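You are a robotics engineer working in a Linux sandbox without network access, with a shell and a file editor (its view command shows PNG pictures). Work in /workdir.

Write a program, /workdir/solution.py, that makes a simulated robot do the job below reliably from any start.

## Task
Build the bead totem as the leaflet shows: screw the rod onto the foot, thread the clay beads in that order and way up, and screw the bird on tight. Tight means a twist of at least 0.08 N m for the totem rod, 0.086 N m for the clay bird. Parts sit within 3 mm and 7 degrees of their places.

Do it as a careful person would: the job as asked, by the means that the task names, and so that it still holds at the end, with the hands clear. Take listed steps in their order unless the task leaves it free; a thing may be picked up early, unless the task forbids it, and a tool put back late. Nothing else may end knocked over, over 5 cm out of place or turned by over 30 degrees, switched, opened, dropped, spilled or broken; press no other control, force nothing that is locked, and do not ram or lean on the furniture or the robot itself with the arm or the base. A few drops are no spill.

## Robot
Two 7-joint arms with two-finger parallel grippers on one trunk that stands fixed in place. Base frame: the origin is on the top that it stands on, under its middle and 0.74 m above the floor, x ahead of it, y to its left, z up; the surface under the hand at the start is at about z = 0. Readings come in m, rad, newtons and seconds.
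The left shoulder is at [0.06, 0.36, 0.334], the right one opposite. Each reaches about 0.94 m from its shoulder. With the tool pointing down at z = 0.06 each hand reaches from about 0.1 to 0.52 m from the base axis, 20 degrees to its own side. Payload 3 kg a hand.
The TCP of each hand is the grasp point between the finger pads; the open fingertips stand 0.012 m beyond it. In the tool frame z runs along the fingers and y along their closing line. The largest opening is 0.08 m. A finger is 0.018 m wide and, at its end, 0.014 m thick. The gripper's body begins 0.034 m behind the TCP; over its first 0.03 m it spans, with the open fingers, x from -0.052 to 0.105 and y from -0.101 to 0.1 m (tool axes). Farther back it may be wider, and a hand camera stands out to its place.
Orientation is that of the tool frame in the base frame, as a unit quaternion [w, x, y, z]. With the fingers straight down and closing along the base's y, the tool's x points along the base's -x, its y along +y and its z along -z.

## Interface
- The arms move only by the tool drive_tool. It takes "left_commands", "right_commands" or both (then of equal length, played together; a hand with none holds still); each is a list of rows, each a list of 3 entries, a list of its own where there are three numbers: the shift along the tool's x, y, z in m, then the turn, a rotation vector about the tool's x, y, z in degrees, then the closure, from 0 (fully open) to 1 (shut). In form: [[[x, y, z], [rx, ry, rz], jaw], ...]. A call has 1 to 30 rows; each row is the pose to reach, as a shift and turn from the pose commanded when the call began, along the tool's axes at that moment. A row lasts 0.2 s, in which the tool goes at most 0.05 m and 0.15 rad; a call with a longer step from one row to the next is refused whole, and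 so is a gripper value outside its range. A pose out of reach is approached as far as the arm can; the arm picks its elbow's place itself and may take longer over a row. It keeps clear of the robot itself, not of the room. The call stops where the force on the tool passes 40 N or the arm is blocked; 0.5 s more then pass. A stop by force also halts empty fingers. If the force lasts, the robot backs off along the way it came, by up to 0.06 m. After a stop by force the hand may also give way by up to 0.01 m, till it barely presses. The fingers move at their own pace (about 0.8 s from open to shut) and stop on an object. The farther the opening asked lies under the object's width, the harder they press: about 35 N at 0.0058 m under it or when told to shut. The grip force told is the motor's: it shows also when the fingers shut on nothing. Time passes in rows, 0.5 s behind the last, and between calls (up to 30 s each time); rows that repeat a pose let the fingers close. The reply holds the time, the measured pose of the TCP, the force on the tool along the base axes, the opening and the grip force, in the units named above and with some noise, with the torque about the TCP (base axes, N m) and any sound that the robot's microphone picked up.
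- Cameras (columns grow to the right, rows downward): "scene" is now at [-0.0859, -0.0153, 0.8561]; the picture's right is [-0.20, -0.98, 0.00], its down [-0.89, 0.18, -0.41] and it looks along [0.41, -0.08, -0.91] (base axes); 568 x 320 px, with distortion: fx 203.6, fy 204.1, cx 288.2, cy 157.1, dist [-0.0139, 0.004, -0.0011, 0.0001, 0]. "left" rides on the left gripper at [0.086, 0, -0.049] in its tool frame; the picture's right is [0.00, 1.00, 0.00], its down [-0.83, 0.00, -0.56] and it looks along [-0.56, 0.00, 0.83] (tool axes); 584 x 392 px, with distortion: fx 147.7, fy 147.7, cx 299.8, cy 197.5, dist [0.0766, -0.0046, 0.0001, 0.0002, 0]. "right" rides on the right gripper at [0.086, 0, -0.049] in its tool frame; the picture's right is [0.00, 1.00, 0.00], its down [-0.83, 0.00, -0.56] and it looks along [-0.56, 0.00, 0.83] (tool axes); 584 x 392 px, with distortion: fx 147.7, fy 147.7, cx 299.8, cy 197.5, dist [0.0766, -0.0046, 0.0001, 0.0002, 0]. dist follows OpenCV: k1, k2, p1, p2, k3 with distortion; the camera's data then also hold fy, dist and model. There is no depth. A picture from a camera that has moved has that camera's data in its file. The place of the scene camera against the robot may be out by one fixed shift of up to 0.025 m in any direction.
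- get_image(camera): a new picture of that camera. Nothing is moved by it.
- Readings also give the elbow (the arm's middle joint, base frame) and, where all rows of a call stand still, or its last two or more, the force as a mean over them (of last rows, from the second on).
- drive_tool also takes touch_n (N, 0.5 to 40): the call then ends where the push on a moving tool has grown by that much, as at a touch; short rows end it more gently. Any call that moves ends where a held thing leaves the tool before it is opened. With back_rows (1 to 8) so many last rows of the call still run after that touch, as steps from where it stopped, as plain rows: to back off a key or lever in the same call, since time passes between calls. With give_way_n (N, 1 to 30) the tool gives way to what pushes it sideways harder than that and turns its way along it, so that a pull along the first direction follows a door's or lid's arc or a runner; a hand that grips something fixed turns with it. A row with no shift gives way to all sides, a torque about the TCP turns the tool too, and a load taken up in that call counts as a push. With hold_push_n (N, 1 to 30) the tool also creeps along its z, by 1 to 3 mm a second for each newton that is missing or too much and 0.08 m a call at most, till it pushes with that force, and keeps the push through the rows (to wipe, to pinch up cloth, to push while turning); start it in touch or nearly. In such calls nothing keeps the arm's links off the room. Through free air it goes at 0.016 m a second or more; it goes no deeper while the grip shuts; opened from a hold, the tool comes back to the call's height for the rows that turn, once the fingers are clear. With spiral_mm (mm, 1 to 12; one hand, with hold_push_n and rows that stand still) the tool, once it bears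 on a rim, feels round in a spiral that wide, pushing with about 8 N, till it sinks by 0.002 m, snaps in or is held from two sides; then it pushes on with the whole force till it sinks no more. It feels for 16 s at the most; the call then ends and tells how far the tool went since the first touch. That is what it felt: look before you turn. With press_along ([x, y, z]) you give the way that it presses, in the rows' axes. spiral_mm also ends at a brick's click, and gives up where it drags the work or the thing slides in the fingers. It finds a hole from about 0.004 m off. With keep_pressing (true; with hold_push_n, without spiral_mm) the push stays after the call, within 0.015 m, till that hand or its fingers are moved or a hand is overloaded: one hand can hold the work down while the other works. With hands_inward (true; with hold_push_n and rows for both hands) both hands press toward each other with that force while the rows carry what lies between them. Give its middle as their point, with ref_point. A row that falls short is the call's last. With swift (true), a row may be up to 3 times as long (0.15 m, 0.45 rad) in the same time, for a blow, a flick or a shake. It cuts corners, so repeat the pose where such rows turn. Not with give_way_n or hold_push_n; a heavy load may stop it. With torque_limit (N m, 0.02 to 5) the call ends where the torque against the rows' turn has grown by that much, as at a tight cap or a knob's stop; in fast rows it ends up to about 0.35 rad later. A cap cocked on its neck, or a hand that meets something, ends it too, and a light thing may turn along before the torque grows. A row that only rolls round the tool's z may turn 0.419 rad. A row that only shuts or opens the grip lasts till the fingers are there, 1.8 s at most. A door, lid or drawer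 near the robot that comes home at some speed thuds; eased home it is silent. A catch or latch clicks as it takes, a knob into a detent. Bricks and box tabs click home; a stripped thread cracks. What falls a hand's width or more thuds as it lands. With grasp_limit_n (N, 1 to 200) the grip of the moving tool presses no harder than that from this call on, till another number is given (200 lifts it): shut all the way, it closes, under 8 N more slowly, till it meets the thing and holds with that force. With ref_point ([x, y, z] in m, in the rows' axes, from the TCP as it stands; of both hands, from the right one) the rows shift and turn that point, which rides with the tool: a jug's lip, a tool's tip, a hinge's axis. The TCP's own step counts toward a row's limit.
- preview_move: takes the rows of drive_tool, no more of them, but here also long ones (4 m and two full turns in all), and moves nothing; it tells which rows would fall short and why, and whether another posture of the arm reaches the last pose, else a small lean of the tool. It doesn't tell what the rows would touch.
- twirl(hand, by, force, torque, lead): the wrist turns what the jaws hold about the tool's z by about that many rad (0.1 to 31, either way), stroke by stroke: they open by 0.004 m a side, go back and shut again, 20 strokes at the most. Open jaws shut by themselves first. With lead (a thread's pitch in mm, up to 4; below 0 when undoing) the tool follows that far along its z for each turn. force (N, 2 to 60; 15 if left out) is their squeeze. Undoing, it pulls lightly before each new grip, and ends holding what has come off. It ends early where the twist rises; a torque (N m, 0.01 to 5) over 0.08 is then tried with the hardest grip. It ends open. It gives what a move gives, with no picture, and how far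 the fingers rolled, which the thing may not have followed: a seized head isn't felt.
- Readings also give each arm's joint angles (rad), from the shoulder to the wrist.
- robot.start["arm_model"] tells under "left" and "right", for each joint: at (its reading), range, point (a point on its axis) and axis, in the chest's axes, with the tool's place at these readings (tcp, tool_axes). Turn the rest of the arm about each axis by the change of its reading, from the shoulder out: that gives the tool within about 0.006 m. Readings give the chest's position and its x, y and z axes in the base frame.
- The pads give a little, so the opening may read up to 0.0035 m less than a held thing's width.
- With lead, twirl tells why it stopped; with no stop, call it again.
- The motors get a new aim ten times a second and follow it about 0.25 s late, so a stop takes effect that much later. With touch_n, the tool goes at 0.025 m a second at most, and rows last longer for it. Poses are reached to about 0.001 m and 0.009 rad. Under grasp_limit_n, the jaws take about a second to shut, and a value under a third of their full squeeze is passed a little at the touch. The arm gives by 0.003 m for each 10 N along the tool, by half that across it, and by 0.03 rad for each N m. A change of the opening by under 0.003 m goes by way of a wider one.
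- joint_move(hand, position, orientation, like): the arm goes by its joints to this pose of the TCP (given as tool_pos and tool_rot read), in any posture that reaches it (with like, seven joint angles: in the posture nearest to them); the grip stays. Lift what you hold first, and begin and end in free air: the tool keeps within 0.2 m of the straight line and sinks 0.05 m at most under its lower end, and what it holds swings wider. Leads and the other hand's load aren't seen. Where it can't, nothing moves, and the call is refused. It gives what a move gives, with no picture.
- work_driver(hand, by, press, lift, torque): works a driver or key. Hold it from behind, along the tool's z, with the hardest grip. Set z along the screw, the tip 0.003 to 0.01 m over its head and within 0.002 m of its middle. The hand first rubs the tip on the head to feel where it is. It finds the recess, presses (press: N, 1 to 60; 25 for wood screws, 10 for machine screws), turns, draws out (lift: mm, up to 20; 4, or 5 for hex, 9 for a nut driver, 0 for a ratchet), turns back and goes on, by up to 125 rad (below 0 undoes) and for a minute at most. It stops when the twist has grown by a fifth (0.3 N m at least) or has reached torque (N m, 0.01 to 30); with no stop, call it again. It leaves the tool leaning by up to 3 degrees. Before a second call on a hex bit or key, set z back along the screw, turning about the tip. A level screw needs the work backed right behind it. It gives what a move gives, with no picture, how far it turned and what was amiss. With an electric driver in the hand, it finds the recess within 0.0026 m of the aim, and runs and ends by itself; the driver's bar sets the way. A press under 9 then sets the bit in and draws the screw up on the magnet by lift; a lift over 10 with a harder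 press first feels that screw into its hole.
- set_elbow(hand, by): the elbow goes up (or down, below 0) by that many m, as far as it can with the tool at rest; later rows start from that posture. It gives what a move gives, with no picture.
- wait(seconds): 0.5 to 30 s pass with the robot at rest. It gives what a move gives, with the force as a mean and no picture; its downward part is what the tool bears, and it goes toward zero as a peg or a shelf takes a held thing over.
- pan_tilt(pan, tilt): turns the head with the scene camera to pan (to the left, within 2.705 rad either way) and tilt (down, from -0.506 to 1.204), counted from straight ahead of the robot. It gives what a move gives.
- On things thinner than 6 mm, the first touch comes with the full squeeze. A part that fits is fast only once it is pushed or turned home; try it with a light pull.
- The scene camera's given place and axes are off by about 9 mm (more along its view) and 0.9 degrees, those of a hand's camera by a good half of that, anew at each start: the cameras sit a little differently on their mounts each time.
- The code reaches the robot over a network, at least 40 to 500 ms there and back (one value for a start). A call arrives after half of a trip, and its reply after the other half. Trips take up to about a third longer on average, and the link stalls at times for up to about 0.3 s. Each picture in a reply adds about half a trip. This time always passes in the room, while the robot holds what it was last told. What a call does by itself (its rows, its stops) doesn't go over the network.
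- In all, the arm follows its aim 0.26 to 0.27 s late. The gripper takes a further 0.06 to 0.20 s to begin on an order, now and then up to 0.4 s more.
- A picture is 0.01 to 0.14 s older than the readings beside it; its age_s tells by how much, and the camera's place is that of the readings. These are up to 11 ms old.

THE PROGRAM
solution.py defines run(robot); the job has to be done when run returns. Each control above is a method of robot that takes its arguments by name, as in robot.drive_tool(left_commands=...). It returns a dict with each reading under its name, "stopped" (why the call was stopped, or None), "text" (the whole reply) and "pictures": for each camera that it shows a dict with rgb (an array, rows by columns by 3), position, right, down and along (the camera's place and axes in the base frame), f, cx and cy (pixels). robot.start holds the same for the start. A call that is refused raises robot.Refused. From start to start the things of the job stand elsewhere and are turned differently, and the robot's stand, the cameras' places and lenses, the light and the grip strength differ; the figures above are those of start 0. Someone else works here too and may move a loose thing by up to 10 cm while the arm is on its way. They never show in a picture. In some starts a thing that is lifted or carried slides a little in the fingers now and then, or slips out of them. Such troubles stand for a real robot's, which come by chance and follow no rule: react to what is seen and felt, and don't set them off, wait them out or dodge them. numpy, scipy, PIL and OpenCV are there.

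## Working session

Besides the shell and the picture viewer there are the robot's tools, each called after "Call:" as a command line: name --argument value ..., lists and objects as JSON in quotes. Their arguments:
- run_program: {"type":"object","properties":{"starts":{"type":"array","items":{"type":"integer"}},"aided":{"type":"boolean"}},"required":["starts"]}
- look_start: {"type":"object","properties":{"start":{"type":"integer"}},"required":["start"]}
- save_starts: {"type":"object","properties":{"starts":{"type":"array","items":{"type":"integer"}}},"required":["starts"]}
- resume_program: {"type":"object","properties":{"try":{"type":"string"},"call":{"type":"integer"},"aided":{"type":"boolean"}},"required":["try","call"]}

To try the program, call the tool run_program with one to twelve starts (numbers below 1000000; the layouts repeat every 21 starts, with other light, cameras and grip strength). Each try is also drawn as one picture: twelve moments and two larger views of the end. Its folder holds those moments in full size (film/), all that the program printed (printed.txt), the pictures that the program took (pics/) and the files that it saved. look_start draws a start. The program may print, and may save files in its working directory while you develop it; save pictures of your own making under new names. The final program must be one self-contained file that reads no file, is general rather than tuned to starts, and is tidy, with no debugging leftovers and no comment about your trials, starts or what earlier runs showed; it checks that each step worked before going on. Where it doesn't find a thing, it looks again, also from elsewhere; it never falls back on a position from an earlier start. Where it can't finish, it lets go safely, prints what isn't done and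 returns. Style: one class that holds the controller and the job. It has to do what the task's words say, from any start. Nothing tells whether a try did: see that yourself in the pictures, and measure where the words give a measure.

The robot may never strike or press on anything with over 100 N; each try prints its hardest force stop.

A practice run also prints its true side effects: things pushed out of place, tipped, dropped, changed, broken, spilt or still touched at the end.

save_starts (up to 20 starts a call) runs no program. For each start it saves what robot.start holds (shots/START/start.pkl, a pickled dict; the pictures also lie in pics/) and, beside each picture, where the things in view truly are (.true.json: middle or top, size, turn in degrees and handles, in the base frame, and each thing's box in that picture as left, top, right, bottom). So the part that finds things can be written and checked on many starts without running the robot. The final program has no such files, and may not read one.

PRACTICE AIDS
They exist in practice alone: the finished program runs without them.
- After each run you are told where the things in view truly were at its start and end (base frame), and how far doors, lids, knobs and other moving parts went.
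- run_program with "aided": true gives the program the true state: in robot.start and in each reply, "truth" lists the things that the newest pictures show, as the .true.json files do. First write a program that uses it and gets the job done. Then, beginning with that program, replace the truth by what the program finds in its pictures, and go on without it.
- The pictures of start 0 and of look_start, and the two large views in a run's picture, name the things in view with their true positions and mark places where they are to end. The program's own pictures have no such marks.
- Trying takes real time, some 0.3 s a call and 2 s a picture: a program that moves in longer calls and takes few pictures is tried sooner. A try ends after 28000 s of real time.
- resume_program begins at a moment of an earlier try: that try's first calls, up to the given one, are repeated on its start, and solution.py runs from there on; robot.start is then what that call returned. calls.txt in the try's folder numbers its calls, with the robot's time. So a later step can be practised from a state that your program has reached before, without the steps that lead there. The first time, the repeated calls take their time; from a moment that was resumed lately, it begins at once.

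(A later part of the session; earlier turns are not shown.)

```bash
cd /workdir; sed -n 1,460p solution.py
```

```text
"""Builds the bead totem: screws the rod onto the foot, threads the beads, screws the bird on.

A pose is a 4 x 4 matrix in the base frame. The frame of a part lies in the middle of its
underside, with z up along its bore; the bird looks along its x. Lengths are in metres, except in
the outlines of the parts and of the robot, which are in millimetres.
"""
from types import SimpleNamespace

import cv2
import numpy as np
from scipy import ndimage
from scipy.optimize import least_squares
from scipy.spatial.transform import Rotation

HANDS = ("left", "right")
SIDE = {"left": 1, "right": -1}
OTHER = {"left": "right", "right": "left"}
UP = np.array([0.0, 0.0, 1.0])

# The beads as the leaflet orders them, from the bottom up.
BEADS = ("drum", "ball", "flower", "bowl", "barrel", "block", "wheel", "cone")
PARTS = ("rod", *BEADS, "bird")

# Turned outlines as (radius, height) pairs, the way up that the leaflet shows.
PROFILES = {
    "foot": [(67.5, 0), (67.5, 22), (36, 32)],
    "drum": [(22, 0), (26.2, 1.6), (26.2, 18.2), (10, 20)],
    "ball": [(12.2, 0), (17, 5.5), (19.2, 11.3), (19.2, 18.7), (17, 24.5), (12.7, 30)],
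    "bowl": [(10.8, 0), (21.2, 7.4), (22.8, 13.3), (23.8, 19.4), (9, 21)],
    "barrel": [(10.8, 0), (13.7, 4), (13.8, 13.2), (10.7, 18)],
    "wheel": [(9, 0), (21.5, 2.5), (21.9, 12), (9, 16)],
    "cone": [(20.3, 0), (20.6, 6.8), (9.7, 24)],
    "bore": [(5.2, 0)],
}
# Per part: its width between the pads, the lowest and highest level at which it is that wide, and
# the number of directions round its axis from which it is gripped.
GRIPS = {
    "rod": (0.008, 0.147, 0.177, 16), "drum": (0.054, 0.002, 0.018, 16), "ball": (0.040, 0.011, 0.019, 16),
    "flower": (0.052, 0.001, 0.015, 8), "bowl": (0.048, 0.012, 0.020, 16), "barrel": (0.028, 0.004, 0.014, 16),
    "block": (0.032, 0.001, 0.019, 4), "wheel": (0.044, 0.003, 0.012, 16), "cone": (0.042, 0.000, 0.008, 16),
    "bird": (0.026, 0.017, 0.025, 2),
}
BIRD_HEAD = np.array([0.014, 0.0, 0.038])
HOLDER_RADIUS, HOLDER_TOP = 0.032, 0.012
FOOT_TOP, STUD_TOP, NUT_TOP = 0.032, 0.043, 0.048
ROD_SHOULDER, BIRD_SEAT, ROD_TOP = 0.209, 0.213, 0.223
LEAFLET_WIDTH, LEAFLET_DEPTH, LEAFLET_HEIGHT = 0.42, 0.145, 0.265
# The turns, in degrees about its x and y, by which a part can lie fallen over.
FALLEN = {"rod": [(0, 93)], "ball": [(0, 50), (0, 70), (0, 90)], "bowl": [(0, 78), (0, 180)],
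          "cone": [(0, 126), (0, 180)], "bird": [(88, 0), (-88, 0)]}

PITCH = 0.001
THREAD_LENGTH = {"rod": 0.0064, "bird": 0.0042}
SNUG_NM = 0.07
# The twists tried in turn, as a weak grip or the loose foot may slip under the higher ones.
TIGHT_NM = (0.135, 0.135, 0.135, 0.11, 0.095, 0.088)

# Colours as ranges of hue (degrees), saturation and value, once the table has been brought to its own.
TABLE_RGB = np.array([0.72, 0.58, 0.42])
COLOURS = {
    "table": ((27, 40), (0.32, 0.58), (0.4, 1)), "paper": ((0, 360), (0, 0.27), (0.5, 2)),
    "foot": ((10, 25), (0.25, 0.66), (0.2, 0.9)), "rod": ((33, 60), (0.58, 1), (0.3, 2)),
    "drum": ((205, 240), (0.18, 1), (0.15, 2)), "ball": ((38, 58), (0.53, 1), (0.3, 2)),
    "flower": ((325, 358), (0.16, 0.7), (0.4, 2)), "bowl": ((85, 145), (0.16, 1), (0.15, 2)),
    "barrel": ((0, 360), (0, 0.29), (0.3, 2)), "block": ((262, 320), (0.14, 1), (0.15, 2)),
    "wheel": ((155, 195), (0.18, 1), (0.15, 2)), "cone": ((-8, 15), (0.5, 1), (0.25, 2)),
    "bird": ((19, 33), (0.56, 1), (0.45, 2)), "rod ends": ((33, 60), (0.58, 1), (0.3, 2)),
}
YAW_CHOICES = {"flower": range(0, 45, 5), "block": range(0, 90, 10), "bird": range(0, 360, 15)}
MAP_AREA, MAP_CELL = ((-0.15, 0.85), (-0.85, 0.95)), 0.0025
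WORK_RANGE = 0.66  # how far round the foot the table is searched
# The scores of a match that tell a thing from the table and from things like it.
LEAST_SCORE = {**dict.fromkeys(("foot", *PARTS), 0.55), "barrel": 0.75, "rod": 0.6, "rod ends": 0.34}
# Poses of the left hand that look over the table, as (x, y, z, yaw, tilt); the right hand mirrors them.
SURVEY = [(0.40, 0.40, 0.33, 180, 15), (0.33, 0.10, 0.31, 175, -5), (0.30, 0.10, 0.31, 135, 40),
          (0.33, 0.16, 0.31, 80, 0), (0.38, 0.08, 0.31, 15, 20), (0.33, 0.05, 0.31, -70, 10)]
ATTEMPTS = 10

PAD = np.array([0.0, 0.0, 0.003])  # middle of the finger pads in the tool frame
FULL_OPENING, EMPTY_OPENING = 0.08, 0.0066
CARRY_N, PIVOT_N = 20.0, 4.0
LOWERING_TILT = np.radians(74)  # the hand and its camera then pass beside the rod
DRAW_BACK = 0.06
RELEASE_GAPS = (0.004, 0.02, 0.04)
CARRY_CEILING, CARRY_RANGE = 0.38, 0.54  # parts are carried low and over the table
PARKED = (0.7, -0.15, -1.4, 1.7, 0.0, 1.5, -0.8)

# The arm's links as (length, offset, twist) and the distance from the wrist to the TCP.
LINKS = [(0, 0.334, 0), (0, 0, -90), (0, 0.316, 90), (0.0825, 0, 90), (-0.0825, 0.384, -90),
         (0, 0, 90), (0.088, 0, 90)]
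WRIST_TO_TCP = 0.207
ARM_BASE_RADIUS = 0.102  # the robot keeps its grippers so far from the first axis of each arm
# Balls that cover the right arm, as (link, x, y, z, radius); link 6 is the tool frame.
# The left arm is its mirror image.
ARM_BALLS = np.array(
    [(0, 0, 0, -250, 72), (0, 0, 0, -180, 66), (0, 0, -15, -115, 66), (0, 0, -70, 0, 68),
     (1, 0, 0, 0, 66), (1, 0, 0, 70, 68), (1, 0, -115, 15, 66), (1, 0, -180, 0, 64),
     (2, 0, 0, -80, 62), (2, 82, 55, 0, 62), (3, 0, 0, 0, 60), (3, 0, 0, 55, 62),
     (3, -82, 80, 0, 62), (4, 0, 0, -230, 60), (4, 0, 52, -185, 50), (4, 0, 78, -130, 38),
     (4, 0, 90, -75, 40), (4, 0, 80, 0, 60), (4, 0, 30, 0, 56), (5, 0, 0, 10, 54),
     (5, 45, 10, 0, 52), (5, 88, 42, 0, 52), (5, 88, 0, 0, 52), (5, 88, -35, 0, 50),
     (6, 0, 0, -130, 50), (6, 0, -65, -130, 30), (6, 0, 70, -110, 22), (6, 0, 0, -90, 35)]
    + [(6, 0, y, z, 27) for y in (-80, -55, -28, 0, 28, 55, 80) for z in (-56, -86)]
    + [(6, 91, 0, -65, 21), (6, 62, 0, -78, 14), (6, 40, 0, -87, 14),
       (6, -40, -7, -53, 17), (6, -40, 7, -53, 17), (6, -40, 0, -68, 21)], float)
# Balls that cover a finger, as (y beyond its pad, z, radius).
FINGER_BALLS = np.array([(7, 4, 11), (13, -12, 13), (14, -27, 15)], float)
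# Balls that cover the camera post and the feet of the arms, in the base frame.
STAND_BALLS = np.array(
    [(0, 0, 15, 64), (0, 0, 55, 56)]
    + [(x, y, 100, 18) for x in range(-115, 66, 20) for y in (-12, 12)]
    + [(-0.22 * z, 0, 100 + z, 32) for z in range(20, 660, 40)] + [(-120, 0, 840, 120)]
    + [(x, y, 45, 88) for x in (-20, 50) for y in (-360, 360)], float)


class TotemBuilder:
    """The controller and the job."""

    def __init__(self, robot):
        self.robot = robot
        self.now = robot.start
        self.random = np.random.default_rng(1)
        model = robot.start["arm_model"]
        self.limits = {hand: np.array(model[hand]["range"]).T for hand in HANDS}
        self.shoulders = {hand: np.array(model[hand]["point"][0][:2]) for hand in HANDS}
        self.jaw = dict.fromkeys(HANDS, 0.0)
        self.camera_error = {hand: np.eye(4) for hand in HANDS}
        self.gain = dict.fromkeys(HANDS, 1 / 235)
        self.shapes = self.make_shapes()
        self.places = {}  # poses of the things that stand on the table
        self.held = dict.fromkeys(HANDS)  # name and pose in the tool frame of what a hand holds
        self.taken_from = np.eye(4)
        self.failed_grips = []
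        self.mounted = []
        self.loose = []
        self.leaflets = []
        self.holder = []
        self.clutter = np.zeros((0, 4))

    # ------------------------------------------------------------------ geometry

    @staticmethod
    def frame(position=(0, 0, 0), turn=(0, 0, 0)):
        pose = np.eye(4)
        pose[:3, :3] = Rotation.from_rotvec(np.array(turn, float)).as_matrix()
        pose[:3, 3] = position
        return pose

    @staticmethod
    def apply(pose, points):
        return np.asarray(points) @ pose[:3, :3].T + pose[:3, 3]

    @staticmethod
    def shifted(pose, shift):
        moved = np.array(pose)
        moved[..., :3, 3] += shift
        return moved

    @staticmethod
    def at_height(pose, z):
        moved = np.array(pose)
        moved[..., 2, 3] = z
        return moved

    @staticmethod
    def turn_of(pose):
        return Rotation.from_matrix(pose[..., :3, :3]).as_rotvec()

    @staticmethod
    def yaw_of(pose):
        return np.arctan2(pose[1, 0], pose[0, 0])

    @staticmethod
    def tilt_of(pose):
        return np.arccos(np.clip(pose[2, 2], -1, 1))

    @staticmethod
    def lean_of(tool):
        """How far the fingers are tilted from straight down toward the side of the camera."""
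        return np.arctan2(tool[2, 0], -tool[2, 2])

    def about(self, point, turn):
        """The motion that turns about a point."""
        return self.frame(point, turn) @ self.frame(-np.asarray(point))

    def pointing(self, position, yaw, tilt=0.0):
        """A tool pose with the camera toward yaw and the fingers tilted that way from straight down."""
        return (self.frame(position, yaw * UP) @ self.frame(turn=(np.pi, 0, 0))
                @ self.frame(turn=(0, tilt, 0)))

    def between(self, start, goal, share):
        """The pose on the way on which the middle of the pads goes straight."""
        pad = self.frame(PAD)
        step = np.linalg.inv(start @ pad) @ goal @ pad
        part = np.zeros_like(step) + np.eye(4)
        part[..., :3, :3] = Rotation.from_rotvec(share * self.turn_of(step)).as_matrix()
        part[..., :3, 3] = share * step[..., :3, 3]
        return start @ pad @ part @ self.frame(-PAD)

    @staticmethod
    def make_shapes():
        """Per part, the corner points of the convex pieces that it is made of."""
        def turned(profile, count=36):
            angles = np.linspace(0, 2 * np.pi, count, endpoint=False)
            return np.array([(r * np.cos(a), r * np.sin(a), z) for r, z in profile for a in angles])

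        sphere = turned([(np.cos(a), np.sin(a)) for a in np.linspace(-1.45, 1.45, 13)], 24)
        cube = np.array([(x, y, z) for x in (-1, 1) for y in (-1, 1) for z in (-1, 1)])
        shapes = {name: [turned(profile)] for name, profile in PROFILES.items()}
        tip = turned([(2.9, 177), (2.9, 189.7), (2, 191)], 24)
        shapes["rod"] = [turned([(12, 0), (12, 16)], 24), turned([(4, 16), (4, 177)], 24), tip]
        shapes["rod ends"] = [turned([(11.7, 16)]), tip]
        shapes["block"] = [np.vstack([cube * (edge + (15, 15, 9)) for edge in np.eye(3)]) + (0, 0, 10)]
        shapes["flower"] = [turned([(20, 0), (20, 16)], 16)] + [
            turned([(9.6, 0), (9.6, 16)], 16) + (17.6 * np.cos(a), 17.6 * np.sin(a), 0)
            for a in (np.arange(8) + 0.5) * np.pi / 4]
        shapes["bird"] = [turned([(11.6, 0), (11.6, 14)], 24), sphere * (21.5, 13.1, 11.8) + (0, 0, 23),
                          sphere * 8.3 + 1000 * BIRD_HEAD,
                          Rotation.from_rotvec((0, 0.58, 0)).apply(cube * (10, 5.9, 2.9)) + (-21.8, 0, 32)]
        shapes["leaflet"] = [1000 * np.array([(up * LEAFLET_DEPTH, side * LEAFLET_WIDTH / 2, up * LEAFLET_HEIGHT)
                                              for up in (0, 1) for side in (-1, 1)])]
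        return {name: [piece / 1000 for piece in pieces] for name, pieces in shapes.items()}

    def height(self, name):
        return np.vstack(self.shapes[name])[:, 2].max()

    def radius(self, name):
        return np.linalg.norm(np.vstack(self.shapes[name])[:, :2], axis=1).max()

    def middle(self, name, pose):
        return self.apply(pose, self.height(name) / 2 * UP)

    def lowest(self, name, pose):
        return self.apply(pose, np.vstack(self.shapes[name]))[:, 2].min()

    def from_foot(self, points):
        return np.linalg.norm(points[..., :2] - self.places["foot"][:2, 3], axis=-1)

    def resting(self, name, pose, spot=(0, 0, 0)):
        """The pose shifted so that the part lies on the table with its main piece over a spot."""
        main = self.apply(pose, self.shapes[name][name == "bird"]).mean(0)
        return self.shifted(pose, np.subtract(spot, (*main[:2], self.lowest(name, pose))))

    def seat(self, name):
        """The pose in which a part belongs on the foot."""
        if name in BEADS:
            z = NUT_TOP + sum(self.height(bead) for bead in BEADS[:BEADS.index(name)])
        else:
            z = FOOT_TOP if name == "rod" else BIRD_SEAT
        return self.frame((*self.places["foot"][:2, 3], z))

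    # ------------------------------------------------------------------ arm model and planning

    def link_frames(self, hand, joints):
        """The frames of all links for each row of joint angles, and the Jacobians."""
        side = -SIDE[hand]
        signs = np.array([side, 1, side, -1, side, -1, side])
        angles = np.atleast_2d(joints) * signs + [0, 0, 0, 0, 0, np.pi, np.pi]
        pose, frames = self.frame((*self.shoulders[hand], 0)), []
        for (length, offset, twist), angle in zip(LINKS, angles.T):
            spin = np.tile(np.eye(4), (len(angle), 1, 1))
            spin[:, 0, 0] = spin[:, 1, 1] = np.cos(angle)
            spin[:, 1, 0], spin[:, 0, 1], spin[:, 2, 3] = np.sin(angle), -np.sin(angle), offset
            cos, sin = np.cos(np.radians(twist)), np.sin(np.radians(twist))
            bend = np.array([[1, 0, 0, length], [0, cos, -sin, 0], [0, sin, cos, 0], [0, 0, 0, 1]])
            pose = pose @ bend @ spin
            frames.append(pose)
        frames = np.stack(frames, 1)
        frames[:, 6, :3, 3] += WRIST_TO_TCP * frames[:, 6, :3, 2]
        axes = frames[:, :, :3, 2] * signs[:, None]
        levers = frames[:, 6:, :3, 3] - frames[:, :, :3, 3]
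        return frames, np.concatenate([np.cross(axes, levers), axes], 2).transpose(0, 2, 1)

    def solve(self, hand, joints, goals, rounds=4):
        """Joint angles that reach the goals with the least change, as the arm itself picks them."""
        joints = np.array(joints, float, ndmin=2)
        for _ in range(rounds):
            frames, jacobian = self.link_frames(hand, joints)
            tool = frames[:, 6]
            miss = np.hstack([(goals - tool)[:, :3, 3],
                              self.turn_of(goals[..., :3, :3] @ tool[:, :3, :3].transpose(0, 2, 1))])
            back = jacobian.transpose(0, 2, 1)
            step = (back @ np.linalg.solve(jacobian @ back + 1e-4 * np.eye(6), miss[..., None]))[..., 0]
            joints += step * np.minimum(1, 0.4 / (abs(step).max(1, keepdims=True) + 1e-9))
        return joints, abs(miss).max(1) < 1e-3

    def arm_balls(self, hand, joints, opening):
        """Middles and radii of the balls that cover the arm; the six of the fingers come last."""
        fingers = [(6, 0, side * (500 * opening + y), z, r) for y, z, r in FINGER_BALLS for side in (1, -1)]
        balls = np.vstack([ARM_BALLS, fingers])
        link = balls[:, 0].astype(int)
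        balls[np.arange(len(balls)), 2 + link % 2] *= -SIDE[hand]
        frames = self.link_frames(hand, joints)[0][:, link]
        middles = np.einsum("nbij,bj->nbi", frames[..., :3, :3], balls[:, 1:4] / 1000) + frames[..., :3, 3]
        return middles, balls[:, 4] / 1000

    def columns(self, skip=()):
        """What stands on the table, as upright cylinders (x, y, radius, height)."""
        columns = list(self.clutter) + ([] if "holder" in skip else self.holder)
        things = {name: pose for name, pose in self.places.items() if name not in skip}
        if "totem" not in skip:
            things.update({name: self.seat(name) for name in self.mounted})
        for name, pose in things.items():
            for piece in self.shapes[name]:
                points = self.apply(pose, piece)
                middle = (points.min(0) + points.max(0))[:2] / 2
                columns.append((*middle, np.linalg.norm(points[:, :2] - middle, axis=1).max(), points[:, 2].max()))
        return np.array(columns).reshape(-1, 4)

    def room_distance(self, points, skip=()):
        """The distance from each point to the nearest thing on the table, or to what has not been looked at."""
        if "foot" not in self.places:
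            return points[..., 2] - np.where(points[..., 0] > 0.2, LEAFLET_HEIGHT, 0.2)
        nearest = np.hypot((WORK_RANGE - self.from_foot(points)).clip(0), (points[..., 2] - 0.2).clip(0))
        for x, y, radius, height in self.columns(skip):
            beside = np.hypot(points[..., 0] - x, points[..., 1] - y) - radius
            above = points[..., 2] - height
            nearest = np.minimum(nearest, np.hypot(beside.clip(0), above.clip(0))
                                 + np.maximum(beside, above).clip(None, 0))
        for pose in self.leaflets:
            x, y, z = np.moveaxis(self.apply(np.linalg.inv(pose), points), -1, 0)
            face = (z * LEAFLET_DEPTH - x * LEAFLET_HEIGHT) / np.hypot(LEAFLET_DEPTH, LEAFLET_HEIGHT)
            wedge = np.max([face, x - LEAFLET_DEPTH, z - LEAFLET_HEIGHT], 0).clip(0)
            nearest = np.minimum(nearest, np.hypot(wedge, (abs(y) - LEAFLET_WIDTH / 2).clip(0)) - 0.008)
        return nearest

    def clearances(self, hand, joints, opening, skip=()):
        """For each row of joint angles, the room left beyond the safety margin toward each kind of obstacle."""
        def gaps(chosen, margin, others, other_radii):
            squares = ((balls[:, chosen] ** 2).sum(-1)[..., None] + (others ** 2).sum(-1)[..., None, :]
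                       - 2 * balls[:, chosen] @ np.swapaxes(others, -1, -2))
            return (np.sqrt(squares.clip(0)) - (radii + margin)[chosen, None] - other_radii).min((1, 2))

        balls, radii = self.arm_balls(hand, joints, opening)
        link = np.append(ARM_BALLS[:, 0], [7] * 6)
        moving, gripper = link >= 2, link >= 6
        forearm = (link == 4) & (np.append(ARM_BALLS[:, 3], [0] * 6) < 0)
        margins = np.select([link == 7, link == 6], [0.002, 0.003], 0.015)
        padded = radii + margins
        room = [(self.room_distance(balls[:, gripper], skip) - padded[gripper]).min(1),
                (self.room_distance(balls[:, moving & ~gripper]) - padded[moving & ~gripper]).min(1),
                (balls[..., 2] - padded)[:, moving & (link < 7)].min(1),
                gaps(moving, margins + 0.004, STAND_BALLS[:, :3] / 1000, STAND_BALLS[:, 3] / 1000),
                gaps(moving, 0.022, *self.arm_balls(OTHER[hand], self.joints(OTHER[hand]), FULL_OPENING)),
                gaps(link >= 4, np.where(link == 4, 0.012, 0.025), balls[:, ~moving], radii[~moving]),
                gaps(gripper, 0.02, balls[:, forearm], radii[forearm])]
        room += [(np.linalg.norm(balls[:, gripper, :2] - shoulder, axis=2) - radii[gripper]).min(1) - ARM_BASE_RADIUS
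                 for shoulder in self.shoulders.values()]
        if self.held[hand] and "load" not in skip:
            name, grip = self.held[hand]
            corners = self.apply(grip, np.vstack(self.shapes[name])[::7])
            tools = self.link_frames(hand, joints)[0][:, 6]
            load = corners @ tools[:, :3, :3].transpose(0, 2, 1) + tools[:, None, :3, 3]
            room += [np.minimum(self.room_distance(load, skip), load[..., 2]).min(1) - 0.01,
                     CARRY_CEILING - tools[:, 2, 3], CARRY_RANGE - self.from_foot(tools[:, :3, 3])]
        return np.column_stack(room)

    def joint_room(self, hand, joints):
        low, high = self.limits[hand]
        return np.minimum(joints - low, high - joints).min(-1)

    def postures(self, hand, goals, count):
        """Several postures for each goal: the index of the goal and the joint angles of each."""
        index = np.repeat(np.arange(len(goals)), count)
        reach = (goals[:, :2, 3] - WRIST_TO_TCP * goals[:, :2, 2] - self.shoulders[hand])[index]
        swing = np.tile(np.linspace(-1.3, 1.3, count), len(goals))
        seeds = self.random.normal([0, 0.2, 0, 2.2, 0, 1.0, -0.8], [0.1, 0.4, 0.1, 0.2, 1.3, 0.4, 1.5], (len(index), 7))
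        seeds[:, 0] += swing - SIDE[hand] * np.arctan2(reach[:, 1], reach[:, 0])
        seeds[:, 2] -= swing
        joints, reached = self.solve(hand, seeds, goals[index], 30)
        middle = self.limits[hand].mean(0)
        joints = (joints - middle + np.pi) % (2 * np.pi) - np.pi + middle
        usable = reached & (self.joint_room(hand, joints) > 0.025)
        return index[usable], joints[usable]

    def rate_routes(self, hand, routes, opening, skip=(), count=8):
        """The ways in which the arm can follow routes of tool poses, the best first."""
        routes = np.array(routes)
        index, first = self.postures(hand, routes[:, 0], count)
        joints, clear, slack = first, np.ones(len(index)), np.ones(len(index))
        stops = [routes[:, 0]]
        for start, goal in zip(np.swapaxes(routes, 0, 1), np.swapaxes(routes, 0, 1)[1:]):
            step = np.linalg.inv(start) @ goal
            size = max(np.linalg.norm(step[:, :3, 3], axis=1).max() / 0.03,
                       np.linalg.norm(self.turn_of(step), axis=1).max() / 0.2)
            stops += [self.between(start, goal, share) for share in np.linspace(0, 1, int(size) + 2)[1:]]
        for stop in stops:
            if not len(index):
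                return []
            before, (joints, reached) = joints, self.solve(hand, joints, stop[index])
            clear = np.minimum(clear, self.clearances(hand, joints, opening, skip).min(1))
            slack = np.min([slack, self.joint_room(hand, joints), joints[:, 3] - 0.67, joints[:, 5] + 0.47], 0)
            keep = reached & (clear > 0) & (slack > 0.025) & (abs(joints - before).max(1) < 0.55)
            index, first, joints, clear, slack = (values[keep] for values in (index, first, joints, clear, slack))
        costs = 4 * np.exp(-clear / 0.008) + 3 * np.exp(-slack / 0.15) + 0.25 * first[:, 2] ** 2
        return [SimpleNamespace(hand=hand, index=index[k], route=routes[index[k]], first=first[k],
                                last=joints[k], cost=costs[k]) for k in np.argsort(costs)]

    def joint_path(self, hand, goal):
        """Postures that lead to the goal along clear straight lines in joint space, or None."""
        ends, opening, wanted = np.array([self.joints(hand), goal]), self.opening(hand), 0.015
        at_ends = self.clearances(hand, ends, opening) - 0.004
        heights = self.link_frames(hand, ends)[0][:, 6, 2, 3]
        floor, ceiling = min(*heights, 0.25) - 0.01, max(*heights, 0.65) + 0.1
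        low, high = self.limits[hand] + [[0.06], [-0.06]]
        high[3], low[5] = max(2.75, *ends[:, 3]), min(-0.2, *ends[:, 5])

        def advance(start, aim):
            """The farthest posture toward the aim, and whether it is the aim itself. Only the ends may be tight."""
            line = np.linspace(start, aim, int(abs(aim - start).max() / 0.03) + 2)
            from_ends = abs(line[:, None] - ends).max(2, keepdims=True)
            needed = (at_ends + (0.02 - 2 * (at_ends + 0.004).clip(None, 0)) * from_ends).min(1).clip(None, wanted)
            z = self.link_frames(hand, line)[0][:, 6, 2, 3]
            tight = (self.clearances(hand, line, opening) <= needed).any(1)
            blocked = np.flatnonzero(tight | (z < floor) | (z > ceiling))
            return (line[max(blocked[0] - 2, 0)], False) if len(blocked) else (aim, True)

        def nearest(paths, joints):
            return min(paths, key=lambda path: np.linalg.norm(path[-1] - joints))

        def straightened(path):
            reach = next((k for k in range(len(path) - 1, 1, -1) if advance(path[0], path[k])[1]), 1)
            return [path[reach]] + (straightened(path[reach:]) if reach < len(path) - 1 else [])

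        if at_ends[1].min() < -0.016:
            return None
        if advance(*ends)[1]:
            return [goal]
        trees = [[ends[0]]], [[goal]]
        for attempt in range(1200):
            side, wanted = attempt % 2, max(0.003, 0.015 - attempt / 25000)
            if attempt % 4 < 2:
                path = trees[side][self.random.integers(len(trees[side]))]
                tool = self.link_frames(hand, path[-1])[0][0, 6] @ self.frame(turn=self.random.normal(0, 0.25, 3))
                aim = self.solve(hand, path[-1] + self.random.normal(0, 0.15, 7),
                                 self.shifted(tool, self.random.normal(0.06 * UP, 0.06)))[0][0]
            else:
                aim = self.random.normal(self.random.dirichlet((1, 1)) @ ends, self.random.uniform(0.1, 1))
                path = nearest(trees[side], aim)
            reached = advance(path[-1], aim.clip(low, high))[0]
            if abs(reached - path[-1]).max() > 0.05:
                facing = nearest(trees[1 - side], reached)
                met, joined = advance(facing[-1], reached)
                if joined:
                    return straightened((path + [reached] + facing[::-1])[::1 - 2 * side])
                trees[side].append(path + [reached])
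                if abs(met - facing[-1]).max() > 0.05:
                    trees[1 - side].append(facing + [met])
        return None

    # ------------------------------------------------------------------ moving

    def tool(self, hand):
        w, x, y, z = self.now[hand + "_tool_rot"]
        return self.frame(self.now[hand + "_tool_pos"], Rotation.from_quat([x, y, z, w]).as_rotvec())

    def joints(self, hand):
        return np.array(self.now[hand + "_joint angles"])

    def opening(self, hand):
```

```bash
cd /workdir; sed -n 460,920p solution.py
```

```text
    def opening(self, hand):
        return self.now[hand + "_opening"]

    def command(self, control, **arguments):
        """Calls a control of the robot and tells why it stopped, if it did."""
        self.now = getattr(self.robot, control)(**arguments)
        stopped = self.now["stopped"] or ""
        self.require("passed its limit" not in stopped, "an arm met something")
        return stopped

    def drive(self, hand, rows, **options):
        return self.command("drive_tool", **{hand + "_commands": rows}, **options)

    def row(self, hand, step):
        return [step[:3, 3].tolist(), np.degrees(self.turn_of(step)).tolist(), self.jaw[hand]]

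    def move(self, hand, goal, speed=0.15, **options):
        """Moves the tool straight to a pose and lets it come to rest; tells why it stopped, if it did."""
        for _ in range(6):
            step = np.linalg.inv(self.tool(hand)) @ goal
            size = max(np.linalg.norm(step[:3, 3]) / (0.2 * speed),
                       np.linalg.norm(self.turn_of(step)) / min(0.14, 0.05 + speed / 2))
            shares = np.linspace(0, 1, int(size) + 2)[1:]
            rows = [self.row(hand, self.between(np.eye(4), step, share)) for share in shares[:28]]
            stopped = self.drive(hand, rows + rows[-1:] * 2, **options)
            if stopped or len(shares) <= 28:
                break
        return stopped or ("out of reach" if np.linalg.norm((self.tool(hand) - goal)[:3, 3]) > 0.007 else "")

    def settle(self, hand, goal, within=0.0005, speed=0.1):
        """Moves to a pose and takes out what the arm leaves over sideways."""
        for _ in range(4):
            stopped = self.move(hand, goal, speed)
            tool = self.tool(hand)
            miss = (tool - goal)[:3, 3] * (1, 1, 0.4)
            if stopped or (np.linalg.norm(miss) < within and np.linalg.norm((tool - goal)[:3, 2]) < 0.012):
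                break
        return stopped

    def set_jaw(self, hand, opening, force=200.0):
        self.jaw[hand] = float(np.clip(1 - opening / FULL_OPENING, 0, 1))
        self.drive(hand, [self.row(hand, np.eye(4))] * 2, grasp_limit_n=force)

    def joint_line(self, hand, goal, splits=3):
        """Goes to a posture by the joints, in pieces on which the tool goes nearly straight."""
        start = self.joints(hand)
        poses = self.link_frames(hand, np.linspace(start, goal, 20))[0][:, 6]
        track = poses[:, :3, 3]
        bulge = np.linalg.norm(track - np.linspace(track[0], track[-1], 20), axis=1).max()
        if not splits or (bulge < 0.17 and track[:, 2].min() > track[[0, -1], 2].min() - 0.04):
            x, y, z, w = Rotation.from_matrix(poses[-1, :3, :3]).as_quat().tolist()
            try:
                stopped = self.command("joint_move", hand=hand, position=track[-1].tolist(),
                                       orientation=[w, x, y, z], like=goal.tolist())
                self.require(not stopped, stopped)
                return abs(self.joints(hand) - goal).max() < 0.2
            except self.robot.Refused:
                if not splits:
                    return False
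        return self.joint_line(hand, (start + goal) / 2, splits - 1) and self.joint_line(hand, goal, splits - 1)

    def travel(self, hand, goal):
        """Takes the arm to a posture round everything known; tells whether it got there."""
        if abs(self.joints(hand) - goal).max() < 0.01:
            return True
        path = self.joint_path(hand, goal)
        return path is not None and all(self.joint_line(hand, joints) for joints in path)

    def enter(self, ways):
        """Travels to the start of the best of these ways that can be reached, and returns that way."""
        ways = sorted(ways, key=lambda way: way.cost + 0.15 * np.linalg.norm(way.first - self.joints(way.hand)))
        for way in ways[:5]:
            if self.travel(way.hand, way.first):
                return way
            if not self.held[way.hand]:
                self.park(way.hand)
        return None

    def park(self, hand):
        """Takes a hand up and out to its own side, clear of the work and of the other arm."""
        return self.travel(hand, np.array(PARKED))

    # ------------------------------------------------------------------ cameras

    def look(self, hand):
        """A new view from a hand's camera, taken at rest."""
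        self.command("wait", seconds=0.5)
        return self.make_view(hand, self.robot.get_image(camera=hand)["pictures"][hand])

    def make_view(self, hand, picture):
        """A picture with its camera, the robot as it stood, and its colours set right by the table's."""
        stated = self.frame(picture["position"])
        stated[:3, :3] = np.column_stack([picture["right"], picture["down"], picture["along"]])
        arms = [self.arm_balls(arm, self.joints(arm), self.opening(arm)) for arm in HANDS]
        balls = np.vstack([np.column_stack([middles[0], radii - 0.002]) for middles, radii in arms]
                          + [STAND_BALLS / 1000])
        view = SimpleNamespace(
            hand=hand, stated=stated, pose=stated @ self.camera_error[hand], rgb=np.ascontiguousarray(picture["rgb"]),
            focus=np.array([picture["f"], picture.get("fy", picture["f"])]),
            centre=np.array([picture["cx"], picture["cy"]]), lens=np.array(picture.get("dist", np.zeros(5)), float),
            robot=balls[np.linalg.norm(balls[:, :3] - stated[:3, 3], axis=1) > balls[:, 3] + 0.035], masks={})
        table = self.grid((0.1, 0.42), (-0.5, 0.4), 0.01).reshape(-1, 3)
        wood = self.sample(view.rgb, self.project(view, table[self.visible(view, table)]))
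        if len(wood) > 150:
            self.gain[hand] = TABLE_RGB / np.median(wood, 0)
        balanced = (view.rgb * self.gain[hand]).astype(np.float32)
        view.hsv = cv2.cvtColor(balanced, cv2.COLOR_RGB2HSV)
        smooth = cv2.GaussianBlur(0.85 * balanced, (0, 0), 0.5)
        view.lab = cv2.cvtColor(smooth, cv2.COLOR_RGB2Lab) * np.float32([0.4, 1, 1])
        return view

    @staticmethod
    def grid(xs, ys, step, z=0.0):
        x, y = np.meshgrid(np.arange(*xs, step), np.arange(*ys, step), indexing="ij")
        return np.dstack([x, y, np.full_like(x, z)])

    @staticmethod
    def project(view, points):
        local = (np.asarray(points) - view.pose[:3, 3]) @ view.pose[:3, :3]
        depth = np.maximum(local[..., 2:], 0.36 * np.linalg.norm(local[..., :2], axis=-1, keepdims=True))
        flat = local[..., :2] / depth
        square = (flat ** 2).sum(-1, keepdims=True)
        k1, k2, p1, p2, k3 = view.lens
        bent = flat * (1 + square * (k1 + square * (k2 + square * k3)) + 2 * flat @ [[p2], [p1]]) + square * [p2, p1]
        return bent * view.focus + view.centre

    @staticmethod
    def sample(image, pixels):
        if not pixels.size:
            return np.zeros(pixels.shape[:-1] + image.shape[2:])
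        values = cv2.remap(image, np.float32(pixels).reshape(len(pixels), -1, 2), None, cv2.INTER_CUBIC,
                           borderMode=cv2.BORDER_REPLICATE)
        return values.reshape(pixels.shape[:-1] + image.shape[2:])

    @staticmethod
    def mask(view, colour):
        """Where the view shows this colour."""
        if colour not in view.masks:
            (first, last), (palest, purest), (darkest, brightest) = COLOURS[colour]
            hue, purity, light = np.moveaxis(view.hsv, -1, 0)
            view.masks[colour] = np.float32(((hue - first) % 360 <= last - first) & (purity >= palest)
                                            & (purity <= purest) & (light >= darkest) & (light <= brightest))
        return view.masks[colour]

    def visible(self, view, points, things=()):
        """Which points lie in the picture, hidden neither by the robot, a leaflet nor these (name, pose) pairs."""
        pixels, eye = self.project(view, points), view.pose[:3, 3]
        seen = ((pixels > 3) & (pixels < np.array(view.rgb.shape[1::-1]) - 4)).all(1)
        balls = np.vstack([view.robot] + [(*self.middle(name, pose), self.radius(name)) for name, pose in things])
        rays, toward = points - eye, balls[:, :3] - eye
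        lengths = (rays ** 2).sum(1, keepdims=True)
        along = rays @ toward.T
        share = (along / lengths).clip(0, 1)
        seen &= ((toward ** 2).sum(1) - 2 * share * along + share ** 2 * lengths > balls[:, 3] ** 2).all(1)
        for pose in self.leaflets:
            start, steps = self.apply(np.linalg.inv(pose), eye), rays @ pose[:3, :3]
            normal = np.array([-LEAFLET_HEIGHT, 0, LEAFLET_DEPTH])
            share = -(start @ normal) / (steps @ normal + 1e-12)
            _, y, z = (start + share[:, None] * steps).T
            seen &= (share < 0) | (share > 1.02) | (abs(y) > LEAFLET_WIDTH / 2 + 0.01) | (z > LEAFLET_HEIGHT + 0.01)
        return seen

    def calibrate(self, hand, views):
        """Finds how the camera sits on its mount, and tells whether the views had enough in common for that.

        The rays to a spot that is seen in two views have to meet.
        """
        finder, spots = cv2.SIFT_create(contrastThreshold=0.015, enable_precise_upscale=True), []
        for view in views:
            keys, marks = finder.detectAndCompute(cv2.cvtColor(view.rgb, cv2.COLOR_RGB2GRAY), None)
            flat = (np.array([key.pt for key in keys]) - view.centre) / view.focus
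            flat = cv2.undistortPointsIter(flat[:, None], np.eye(3), view.lens, None, None, (3, 60, 1e-8))[:, 0]
            rays = np.column_stack([flat, np.ones(len(flat))])
            spots.append((rays / np.linalg.norm(rays, axis=1, keepdims=True),
                          np.sqrt(marks / marks.sum(1, keepdims=True))))
        pairs = [((i, j), (spots[i][0][best.queryIdx], spots[j][0][best.trainIdx]))
                 for i in range(len(views)) for j in range(i)
                 for best, second in cv2.BFMatcher().knnMatch(spots[i][1], spots[j][1], k=2)
                 if best.distance < 0.8 * second.distance]
        if len(pairs) < 60:
            return False
        index, rays = (np.array(column) for column in zip(*pairs))
        stated = np.array([view.stated for view in views])

        def misses(error, chosen):
            poses = (stated @ self.frame(error[:3], error[3:]))[index[chosen]]
            one, two = np.einsum("nvij,nvj->vni", poses[..., :3, :3], rays[chosen])
            base = poses[:, 0, :3, 3] - poses[:, 1, :3, 3]
            scale = np.sqrt((np.cross(one, base) ** 2 + np.cross(two, base) ** 2).sum(1))
            return views[0].focus[0] * (np.cross(one, two) * base).sum(1) / scale

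        error = np.zeros(6)
        for gate, noise in ((6, 1), (1.5, 0.2), (0.8, 0.12)):
            chosen = abs(misses(error, slice(None))) < gate
            error = least_squares(misses, error, args=(chosen,), loss="cauchy", f_scale=noise, x_scale="jac").x
        self.camera_error[hand] = self.frame(error[:3], error[3:])
        for view in views:
            view.pose = view.stated @ self.camera_error[hand]
        return chosen.sum() > 80

    # ------------------------------------------------------------------ matching shapes to views

    def rim(self, view, piece, pose):
        """Points along the outline of a convex piece, their pixels and the outward directions there."""
        pixels = self.project(view, self.apply(pose, piece))
        order = cv2.convexHull(np.float32(pixels), returnPoints=False)[:, 0]
        order = np.append(order, order[0])
        sides = np.diff(pixels[order], axis=0)
        lengths = np.linalg.norm(sides, axis=1, keepdims=True) + 1e-9
        run = np.append(0, np.cumsum(lengths))
        steps = np.arange(0, run[-1], max(1.5, run[-1] / 300))
        points = np.column_stack([np.interp(steps, run, values) for values in piece[order].T])
        outward = (sides[:, ::-1] * (1, -1) / lengths)[np.searchsorted(run[1:-1], steps)]
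        return points, self.project(view, self.apply(pose, points)), outward

    def outline(self, view, name, pose):
        """Points along the visible outline of a thing and round a bead's bore.

        Also returns the outward directions there, which points are the bore's, and the share that is visible.
        """
        rims = [self.rim(view, piece, pose) for piece in self.shapes[name]]
        pixels = np.vstack([rim for _, rim, _ in rims])
        outside = np.min([(pixels @ outward.T - (rim * outward).sum(1)).max(1) for _, rim, outward in rims], 0)
        level = self.apply(np.linalg.inv(pose), view.pose[:3, 3])[2]
        face = np.clip(level, 0, self.height(name))
        if name in BEADS and abs(level - face) > 0.2 * np.linalg.norm((view.pose - pose)[:3, 3]):
            rims.append(self.rim(view, self.shapes["bore"][0] + face * UP, pose))
        points, _, normals = map(np.vstack, zip(*rims))
        seen = self.visible(view, self.apply(pose, points), self.others(name))
        seen[:len(pixels)] &= outside > -0.01
        return points[seen], normals[seen], np.flatnonzero(seen) >= len(pixels), seen.mean()

    def edges(self, view, name, pose, reach):
        """The outline with the sharpest change of colour within reach (pixels) of each point."""
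        points, normals, _, _ = self.outline(view, name, pose)
        pixels, steps = self.project(view, self.apply(pose, points)), np.arange(-reach - 0.5, reach + 0.51, 0.25)
        across = self.sample(view.lab, pixels[:, None] + steps[:, None] * normals[:, None])
        change = np.linalg.norm(across[:, 4:] - across[:, :-4], axis=2)
        peak = change.argmax(1)
        weights = (peak > 0) * (peak < change.shape[1] - 1) * (change.max(1) / 5).clip(0, 1)
        return points, normals, pixels + steps[peak + 2, None] * normals, weights

    def match(self, views, name, poses, shifts=np.zeros((1, 3))):
        """Tries each pose with each shift. Returns the best score, about 1 at most, and that pose.

        An outline scores where it lies on an edge with the thing's colour inside and not outside,
        a bore where it is darker than its rim. Of the rod, only the nut has a colour.
        """
        scores = np.zeros((len(poses), len(shifts)))
        for row, pose in zip(scores, poses):
            darker = []
            for view in views:
                points, normals, bore, share = self.outline(view, name, self.shifted(pose, shifts.mean(0)))
                pixels = self.project(view, self.apply(pose, points) + shifts[:, None])
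                step, colour = (self.sample(image, pixels - 1.3 * normals) - self.sample(image, pixels + 1.3 * normals)
                                for image in (view.lab, self.mask(view, name)))
                edge = 1 - 5 / (5 + np.linalg.norm(step, axis=2))
                fits = 1.1 * edge + 1.5 * colour if name == "rod" else 0.6 * edge + 0.4 * colour
                if name == "rod" and pose[2, 2] < 0.5:
                    fits *= min(1, 1.15 * share)
                row += fits @ ~bore / ((~bore).sum() + 1) / len(views)
                darker += list(np.tanh(-step[:, bore, 0].T / 4))
            row += 0.25 * sum(darker) / (len(darker) + 3)
        pose, shift = np.unravel_index(scores.argmax(), scores.shape)
        return scores.max(), self.shifted(poses[pose], shifts[shift])

    def varied(self, pose, axes, change):
        """The pose shifted and turned by six numbers that count in the given frame."""
        return axes @ self.frame(change[:3], change[3:]) @ np.linalg.inv(axes) @ pose

    def fit(self, views, name, pose, axes, spread, reaches=(2.5, 1.5)):
        """Lays the outline of a thing on the edges in the views. The spread tells how far off the pose may be."""
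        spread, change = np.array(spread), np.zeros(6)
        for reach in reaches:
            found = [self.edges(view, name, self.varied(pose, axes, change * spread), reach) for view in views]

            def misses(trial, found=found):
                moved = self.varied(pose, axes, trial * spread)
                off = np.concatenate([
                    ((self.project(view, self.apply(moved, points)) - pixels) * normals).sum(1) * weights
                    for view, (points, normals, pixels, weights) in zip(views, found)])
                return np.append(0.4 * np.sign(off) * np.sqrt(np.log1p((off / 0.4) ** 2)), trial)

            change = least_squares(misses, change, ftol=1e-4, max_nfev=15).x
        return self.varied(pose, axes, change * spread)

    # ------------------------------------------------------------------ finding things

    def table_maps(self, views, colours, z):
        """For each colour, the share of the views that show it on each cell of a level at this height."""
        cells = self.grid(*MAP_AREA, MAP_CELL, z)
        coarse = cells[2::4, 2::4]
        counts, sums = np.zeros(cells.shape[:2], np.float32), dict.fromkeys(colours, 0)
        for view in views:
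            rays = coarse - view.pose[:3, 3]
            seen = self.visible(view, coarse.reshape(-1, 3)).reshape(coarse.shape[:2])
            seen = np.float32(seen & (-rays[..., 2] > 0.4 * np.linalg.norm(rays, axis=2)))
            seen = cv2.resize(seen, counts.shape[::-1], interpolation=cv2.INTER_NEAREST)
            pixels = self.project(view, cells)
            counts += seen
            for colour in colours:
                sums[colour] += seen * self.sample(self.mask(view, colour), pixels)
        return cells * (1, 1, 0), {colour: total / np.maximum(counts, 1.5) for colour, total in sums.items()}

    def blobs(self, cells, shares, radius):
        """The spots round which the map shows a patch of this radius, the clearest first."""
        steps = np.arange(-int(radius / MAP_CELL) - 7, int(radius / MAP_CELL) + 8) * MAP_CELL
        distance = np.hypot(*np.meshgrid(steps, steps))
        inside, ring = distance < radius, abs(distance - radius - 0.011) < 0.005
        score = cv2.filter2D(shares, -1, inside / inside.sum() - ring / ring.sum())
        if "foot" in self.places:
            score *= self.from_foot(cells) < WORK_RANGE
        peaks = (score == ndimage.maximum_filter(score, 15)) & (score > 0.15)
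        return cells[peaks][np.argsort(-score[peaks])]

    def others(self, name):
        """The beads and the bird, as far as they may hide this thing."""
        things = {**self.places, **{part: self.seat(part) for part in self.mounted}}
        things.update({held[0]: self.tool(hand) @ held[1] for hand, held in self.held.items() if held})
        return [(other, pose) for other, pose in things.items() if other not in (name, "foot", "rod")]

    def showing(self, views, name, pose, share=0.85):
        """The nearest views that show this share of a thing."""
        corners = self.apply(pose, np.vstack(self.shapes[name])[::5])
        seen = [view for view in views if self.visible(view, corners, self.others(name)).mean() > share]
        return sorted(seen, key=lambda view: np.linalg.norm(view.pose[:3, 3] - pose[:3, 3]))[:6]

    @staticmethod
    def landmark(name, grip):
        """What is measured of a part from close by: of a rod in line with the fingers, only its ends."""
        return "rod ends" if name == "rod" and abs(grip[2, 2]) > 0.72 else name

    def nearby(self, step, count):
        """Level shifts of so many steps to each side."""
        return step * self.grid((-count, count + 1), (-count, count + 1), 1.0).reshape(-1, 3)

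    def refine(self, views, name, pose, step=0.0012):
        """The score and the pose of a thing that rests near this pose."""
        pose = self.match(views, name, [pose], self.nearby(step, 4))[1]
        turn = 0.15 * (name in YAW_CHOICES or abs(pose[2, 2]) < 0.99)
        fitted = self.fit(views, name, pose, self.frame(pose[:3, 3]), (0.004, 0.004, 0.0007, 0, 0, turn))
        return self.match(views, name, [fitted])[0], self.at_height(fitted, pose[2, 3])

    def turned_round(self, name, pose):
        """The pose in all its turns about the vertical that look different."""
        yaws = YAW_CHOICES.get(name, [0]) if abs(pose[2, 2]) > 0.99 else range(0, 360, 2 if name == "rod" else 15)
        return np.array([self.frame(turn=yaw * UP) @ pose for yaw in np.radians(yaws)])

    def identify(self, views, name, spot, stance):
        """The score and pose with which a part, resting in this stance, matches what lies at a spot.

        It scores less where something else has been seen before.
        """
        near = self.showing(views, name, self.frame(spot), 0.6)
        if not near:
            return 0, stance
        pose = self.match(near, name, self.shifted(self.turned_round(name, stance), spot), self.nearby(0.004, 3))[1]
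        score, pose = self.refine(near, name, pose, 0.002)
        others = self.columns(skip=(name, "foot", "totem", "holder"))
        taken = np.linalg.norm(others[:, :2] - spot[:2], axis=1) < others[:, 2]
        return score - (0.5 if name == "rod" else 0.25) * taken.any(), pose

    def find_parts(self, views, names, within=np.inf, fallen=False):
        """Looks for parts in the views, so far from their last places at most; returns those found."""
        cells, maps = self.table_maps(views, names, 0.016)
        found = []
        for name in names:
            stances = [np.eye(4)] + [self.frame(HOLDER_TOP * UP)] * (name == "rod")
            if fallen:
                turns = np.radians(FALLEN.get(name, [(0, 90)]))
                stances += [self.resting(name, self.frame(turn=(*turn, 0))) for turn in turns]
            spots = self.blobs(cells, maps[name], 0.016 if name == "bird" else self.radius(name))
            spots = spots[np.linalg.norm(spots - self.places.get(name, np.eye(4))[:3, 3], axis=1) < within]
            matches = [self.identify(views, name, spot, stance) for spot in spots[:8] for stance in stances]
            score, pose = max(matches, key=lambda match: match[0] + 0.02 * (match[1][2, 2] > 0.99), default=(0, None))
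            if score > LEAST_SCORE[name]:
                self.places[name] = pose
                found.append(name)
        return found

    def find_leaflets(self, views):
        """The leaflets stand where paper meets the table along a line of their width."""
        self.leaflets = []
        cells, maps = self.table_maps(views, ("paper", "table"), 0.0)
        steps = np.arange(-104, 105) * MAP_CELL
        x, y = np.meshgrid(steps, steps, indexing="ij")
        yaws, scores = np.radians(np.arange(-20, 21, 2)), []
        for yaw in yaws:
            deep, wide = x * np.cos(yaw) + y * np.sin(yaw), abs(y * np.cos(yaw) - x * np.sin(yaw)) - LEAFLET_WIDTH / 2
            face, front = (abs(deep - 0.012) < 0.012) & (wide < 0), (abs(deep + 0.012) < 0.012) & (wide < 0)
            ends = (abs(deep - 0.012) < 0.012) & (abs(wide - 0.02) < 0.02)
            scores.append(cv2.filter2D(maps["paper"], -1, (1.0 * face - front - ends) / face.sum())
                          * cv2.filter2D(maps["table"], -1, front / front.sum()))
        scores, found = np.array(scores), []
        while scores.max() > 0.25:
            turn, row, column = np.unravel_index(scores.argmax(), scores.shape)
            pose = self.frame(cells[row, column], yaws[turn] * UP)
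            found.append(self.fit(views, "leaflet", pose, pose, (0.01, 0.02, 0, 0, 0, 0.04), reaches=(6, 3)))
            scores[:, abs(cells[..., 1] - pose[1, 3]) < LEAFLET_WIDTH] = 0
        self.leaflets = found

    def find_clutter(self, views):
        """Notes the rod's holder and all else on the table, which is taken to be somewhat taller than wide."""
        cells, maps = self.table_maps(views, ("table",), 0.005)
        patches = ndimage.label(ndimage.binary_opening(ndimage.binary_closing(maps["table"] > 0.35), iterations=3))[0]
        table = patches == np.bincount(patches.ravel())[1:].argmax() + 1
        islands, count = ndimage.label(ndimage.binary_fill_holes(table) & ~table)
        columns = []
        for label in range(1, count + 1):
            points = cells[islands == label]
            points = points[(self.room_distance(points) > 0.012) & (self.from_foot(points) < WORK_RANGE)]
            if len(points) > 25:
                first, second, third, _ = cv2.boxPoints(cv2.minAreaRect(np.float32(1000 * points[:, :2]))) / 1000
                across, along = sorted([second - first, third - second], key=np.linalg.norm)
                width, length = np.linalg.norm(across) + MAP_CELL, np.linalg.norm(along) + MAP_CELL
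                for share in np.linspace(-0.5, 0.5, int(1.5 * length / width + 0.3)) * (1 - width / length):
                    columns.append((*((first + third) / 2 + share * along), 0.6 * width, 1.3 * width))
        self.clutter = np.array(columns).reshape(-1, 4)
        if "rod" in self.places:
            self.holder = [(*self.places["rod"][:2, 3], HOLDER_RADIUS, 2 * HOLDER_TOP)]

    def survey(self, scatter=0.0):
        """Views of the whole table from both hands."""
        views = []
        for hand in HANDS:
            self.park(OTHER[hand])
            for x, y, z, *angles in SURVEY:
                place = self.random.normal((x, SIDE[hand] * y, z), (scatter, scatter, 0))
                pose = self.pointing(place, *np.radians(angles) * (SIDE[hand], 1))
                if self.enter(self.rate_routes(hand, [[pose]], FULL_OPENING, count=40)):
                    views.append(self.look(hand))
            self.park(hand)
        return views

    def take_stock(self):
        """Raises the hands, finds how their cameras sit, and finds all that stands on the table."""
        for hand in HANDS:
            self.move(hand, self.at_height(self.tool(hand), 0.37))
        views = []
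        for scatter in (0, 0.03, 0.06):
            views += self.survey(scatter)
            calibrated = [self.calibrate(hand, [view for view in views if view.hand == hand]) for hand in HANDS]
            self.find_leaflets(views)
            self.find_parts(views, ("foot", *PARTS))
            if all(calibrated) and self.leaflets and len(self.places) > len(PARTS):
                break
        self.require("foot" in self.places, "the foot is nowhere to be seen")
        self.find_clutter(views)

    def look_round(self, spot, height):
        """Views of a spot from three sides, with the hand at least so high."""
        views = []
        for side in (60, 180, 300):
            poses = [[self.pointing((spot[0] + out * np.cos(yaw), spot[1] + out * np.sin(yaw), z), yaw, tilt)]
                     for z in (height, 0.3) for yaw in np.radians([side - 30, side, side + 30])
                     for out, tilt in ((0.08, 0), (0.03, 0.25))]
            ways = [way for hand in HANDS for way in self.rate_routes(hand, poses, FULL_OPENING, count=16)]
            for way in ways:
                way.cost += 15 * way.route[0, 2, 3]
            way = self.enter(ways)
            if way:
```

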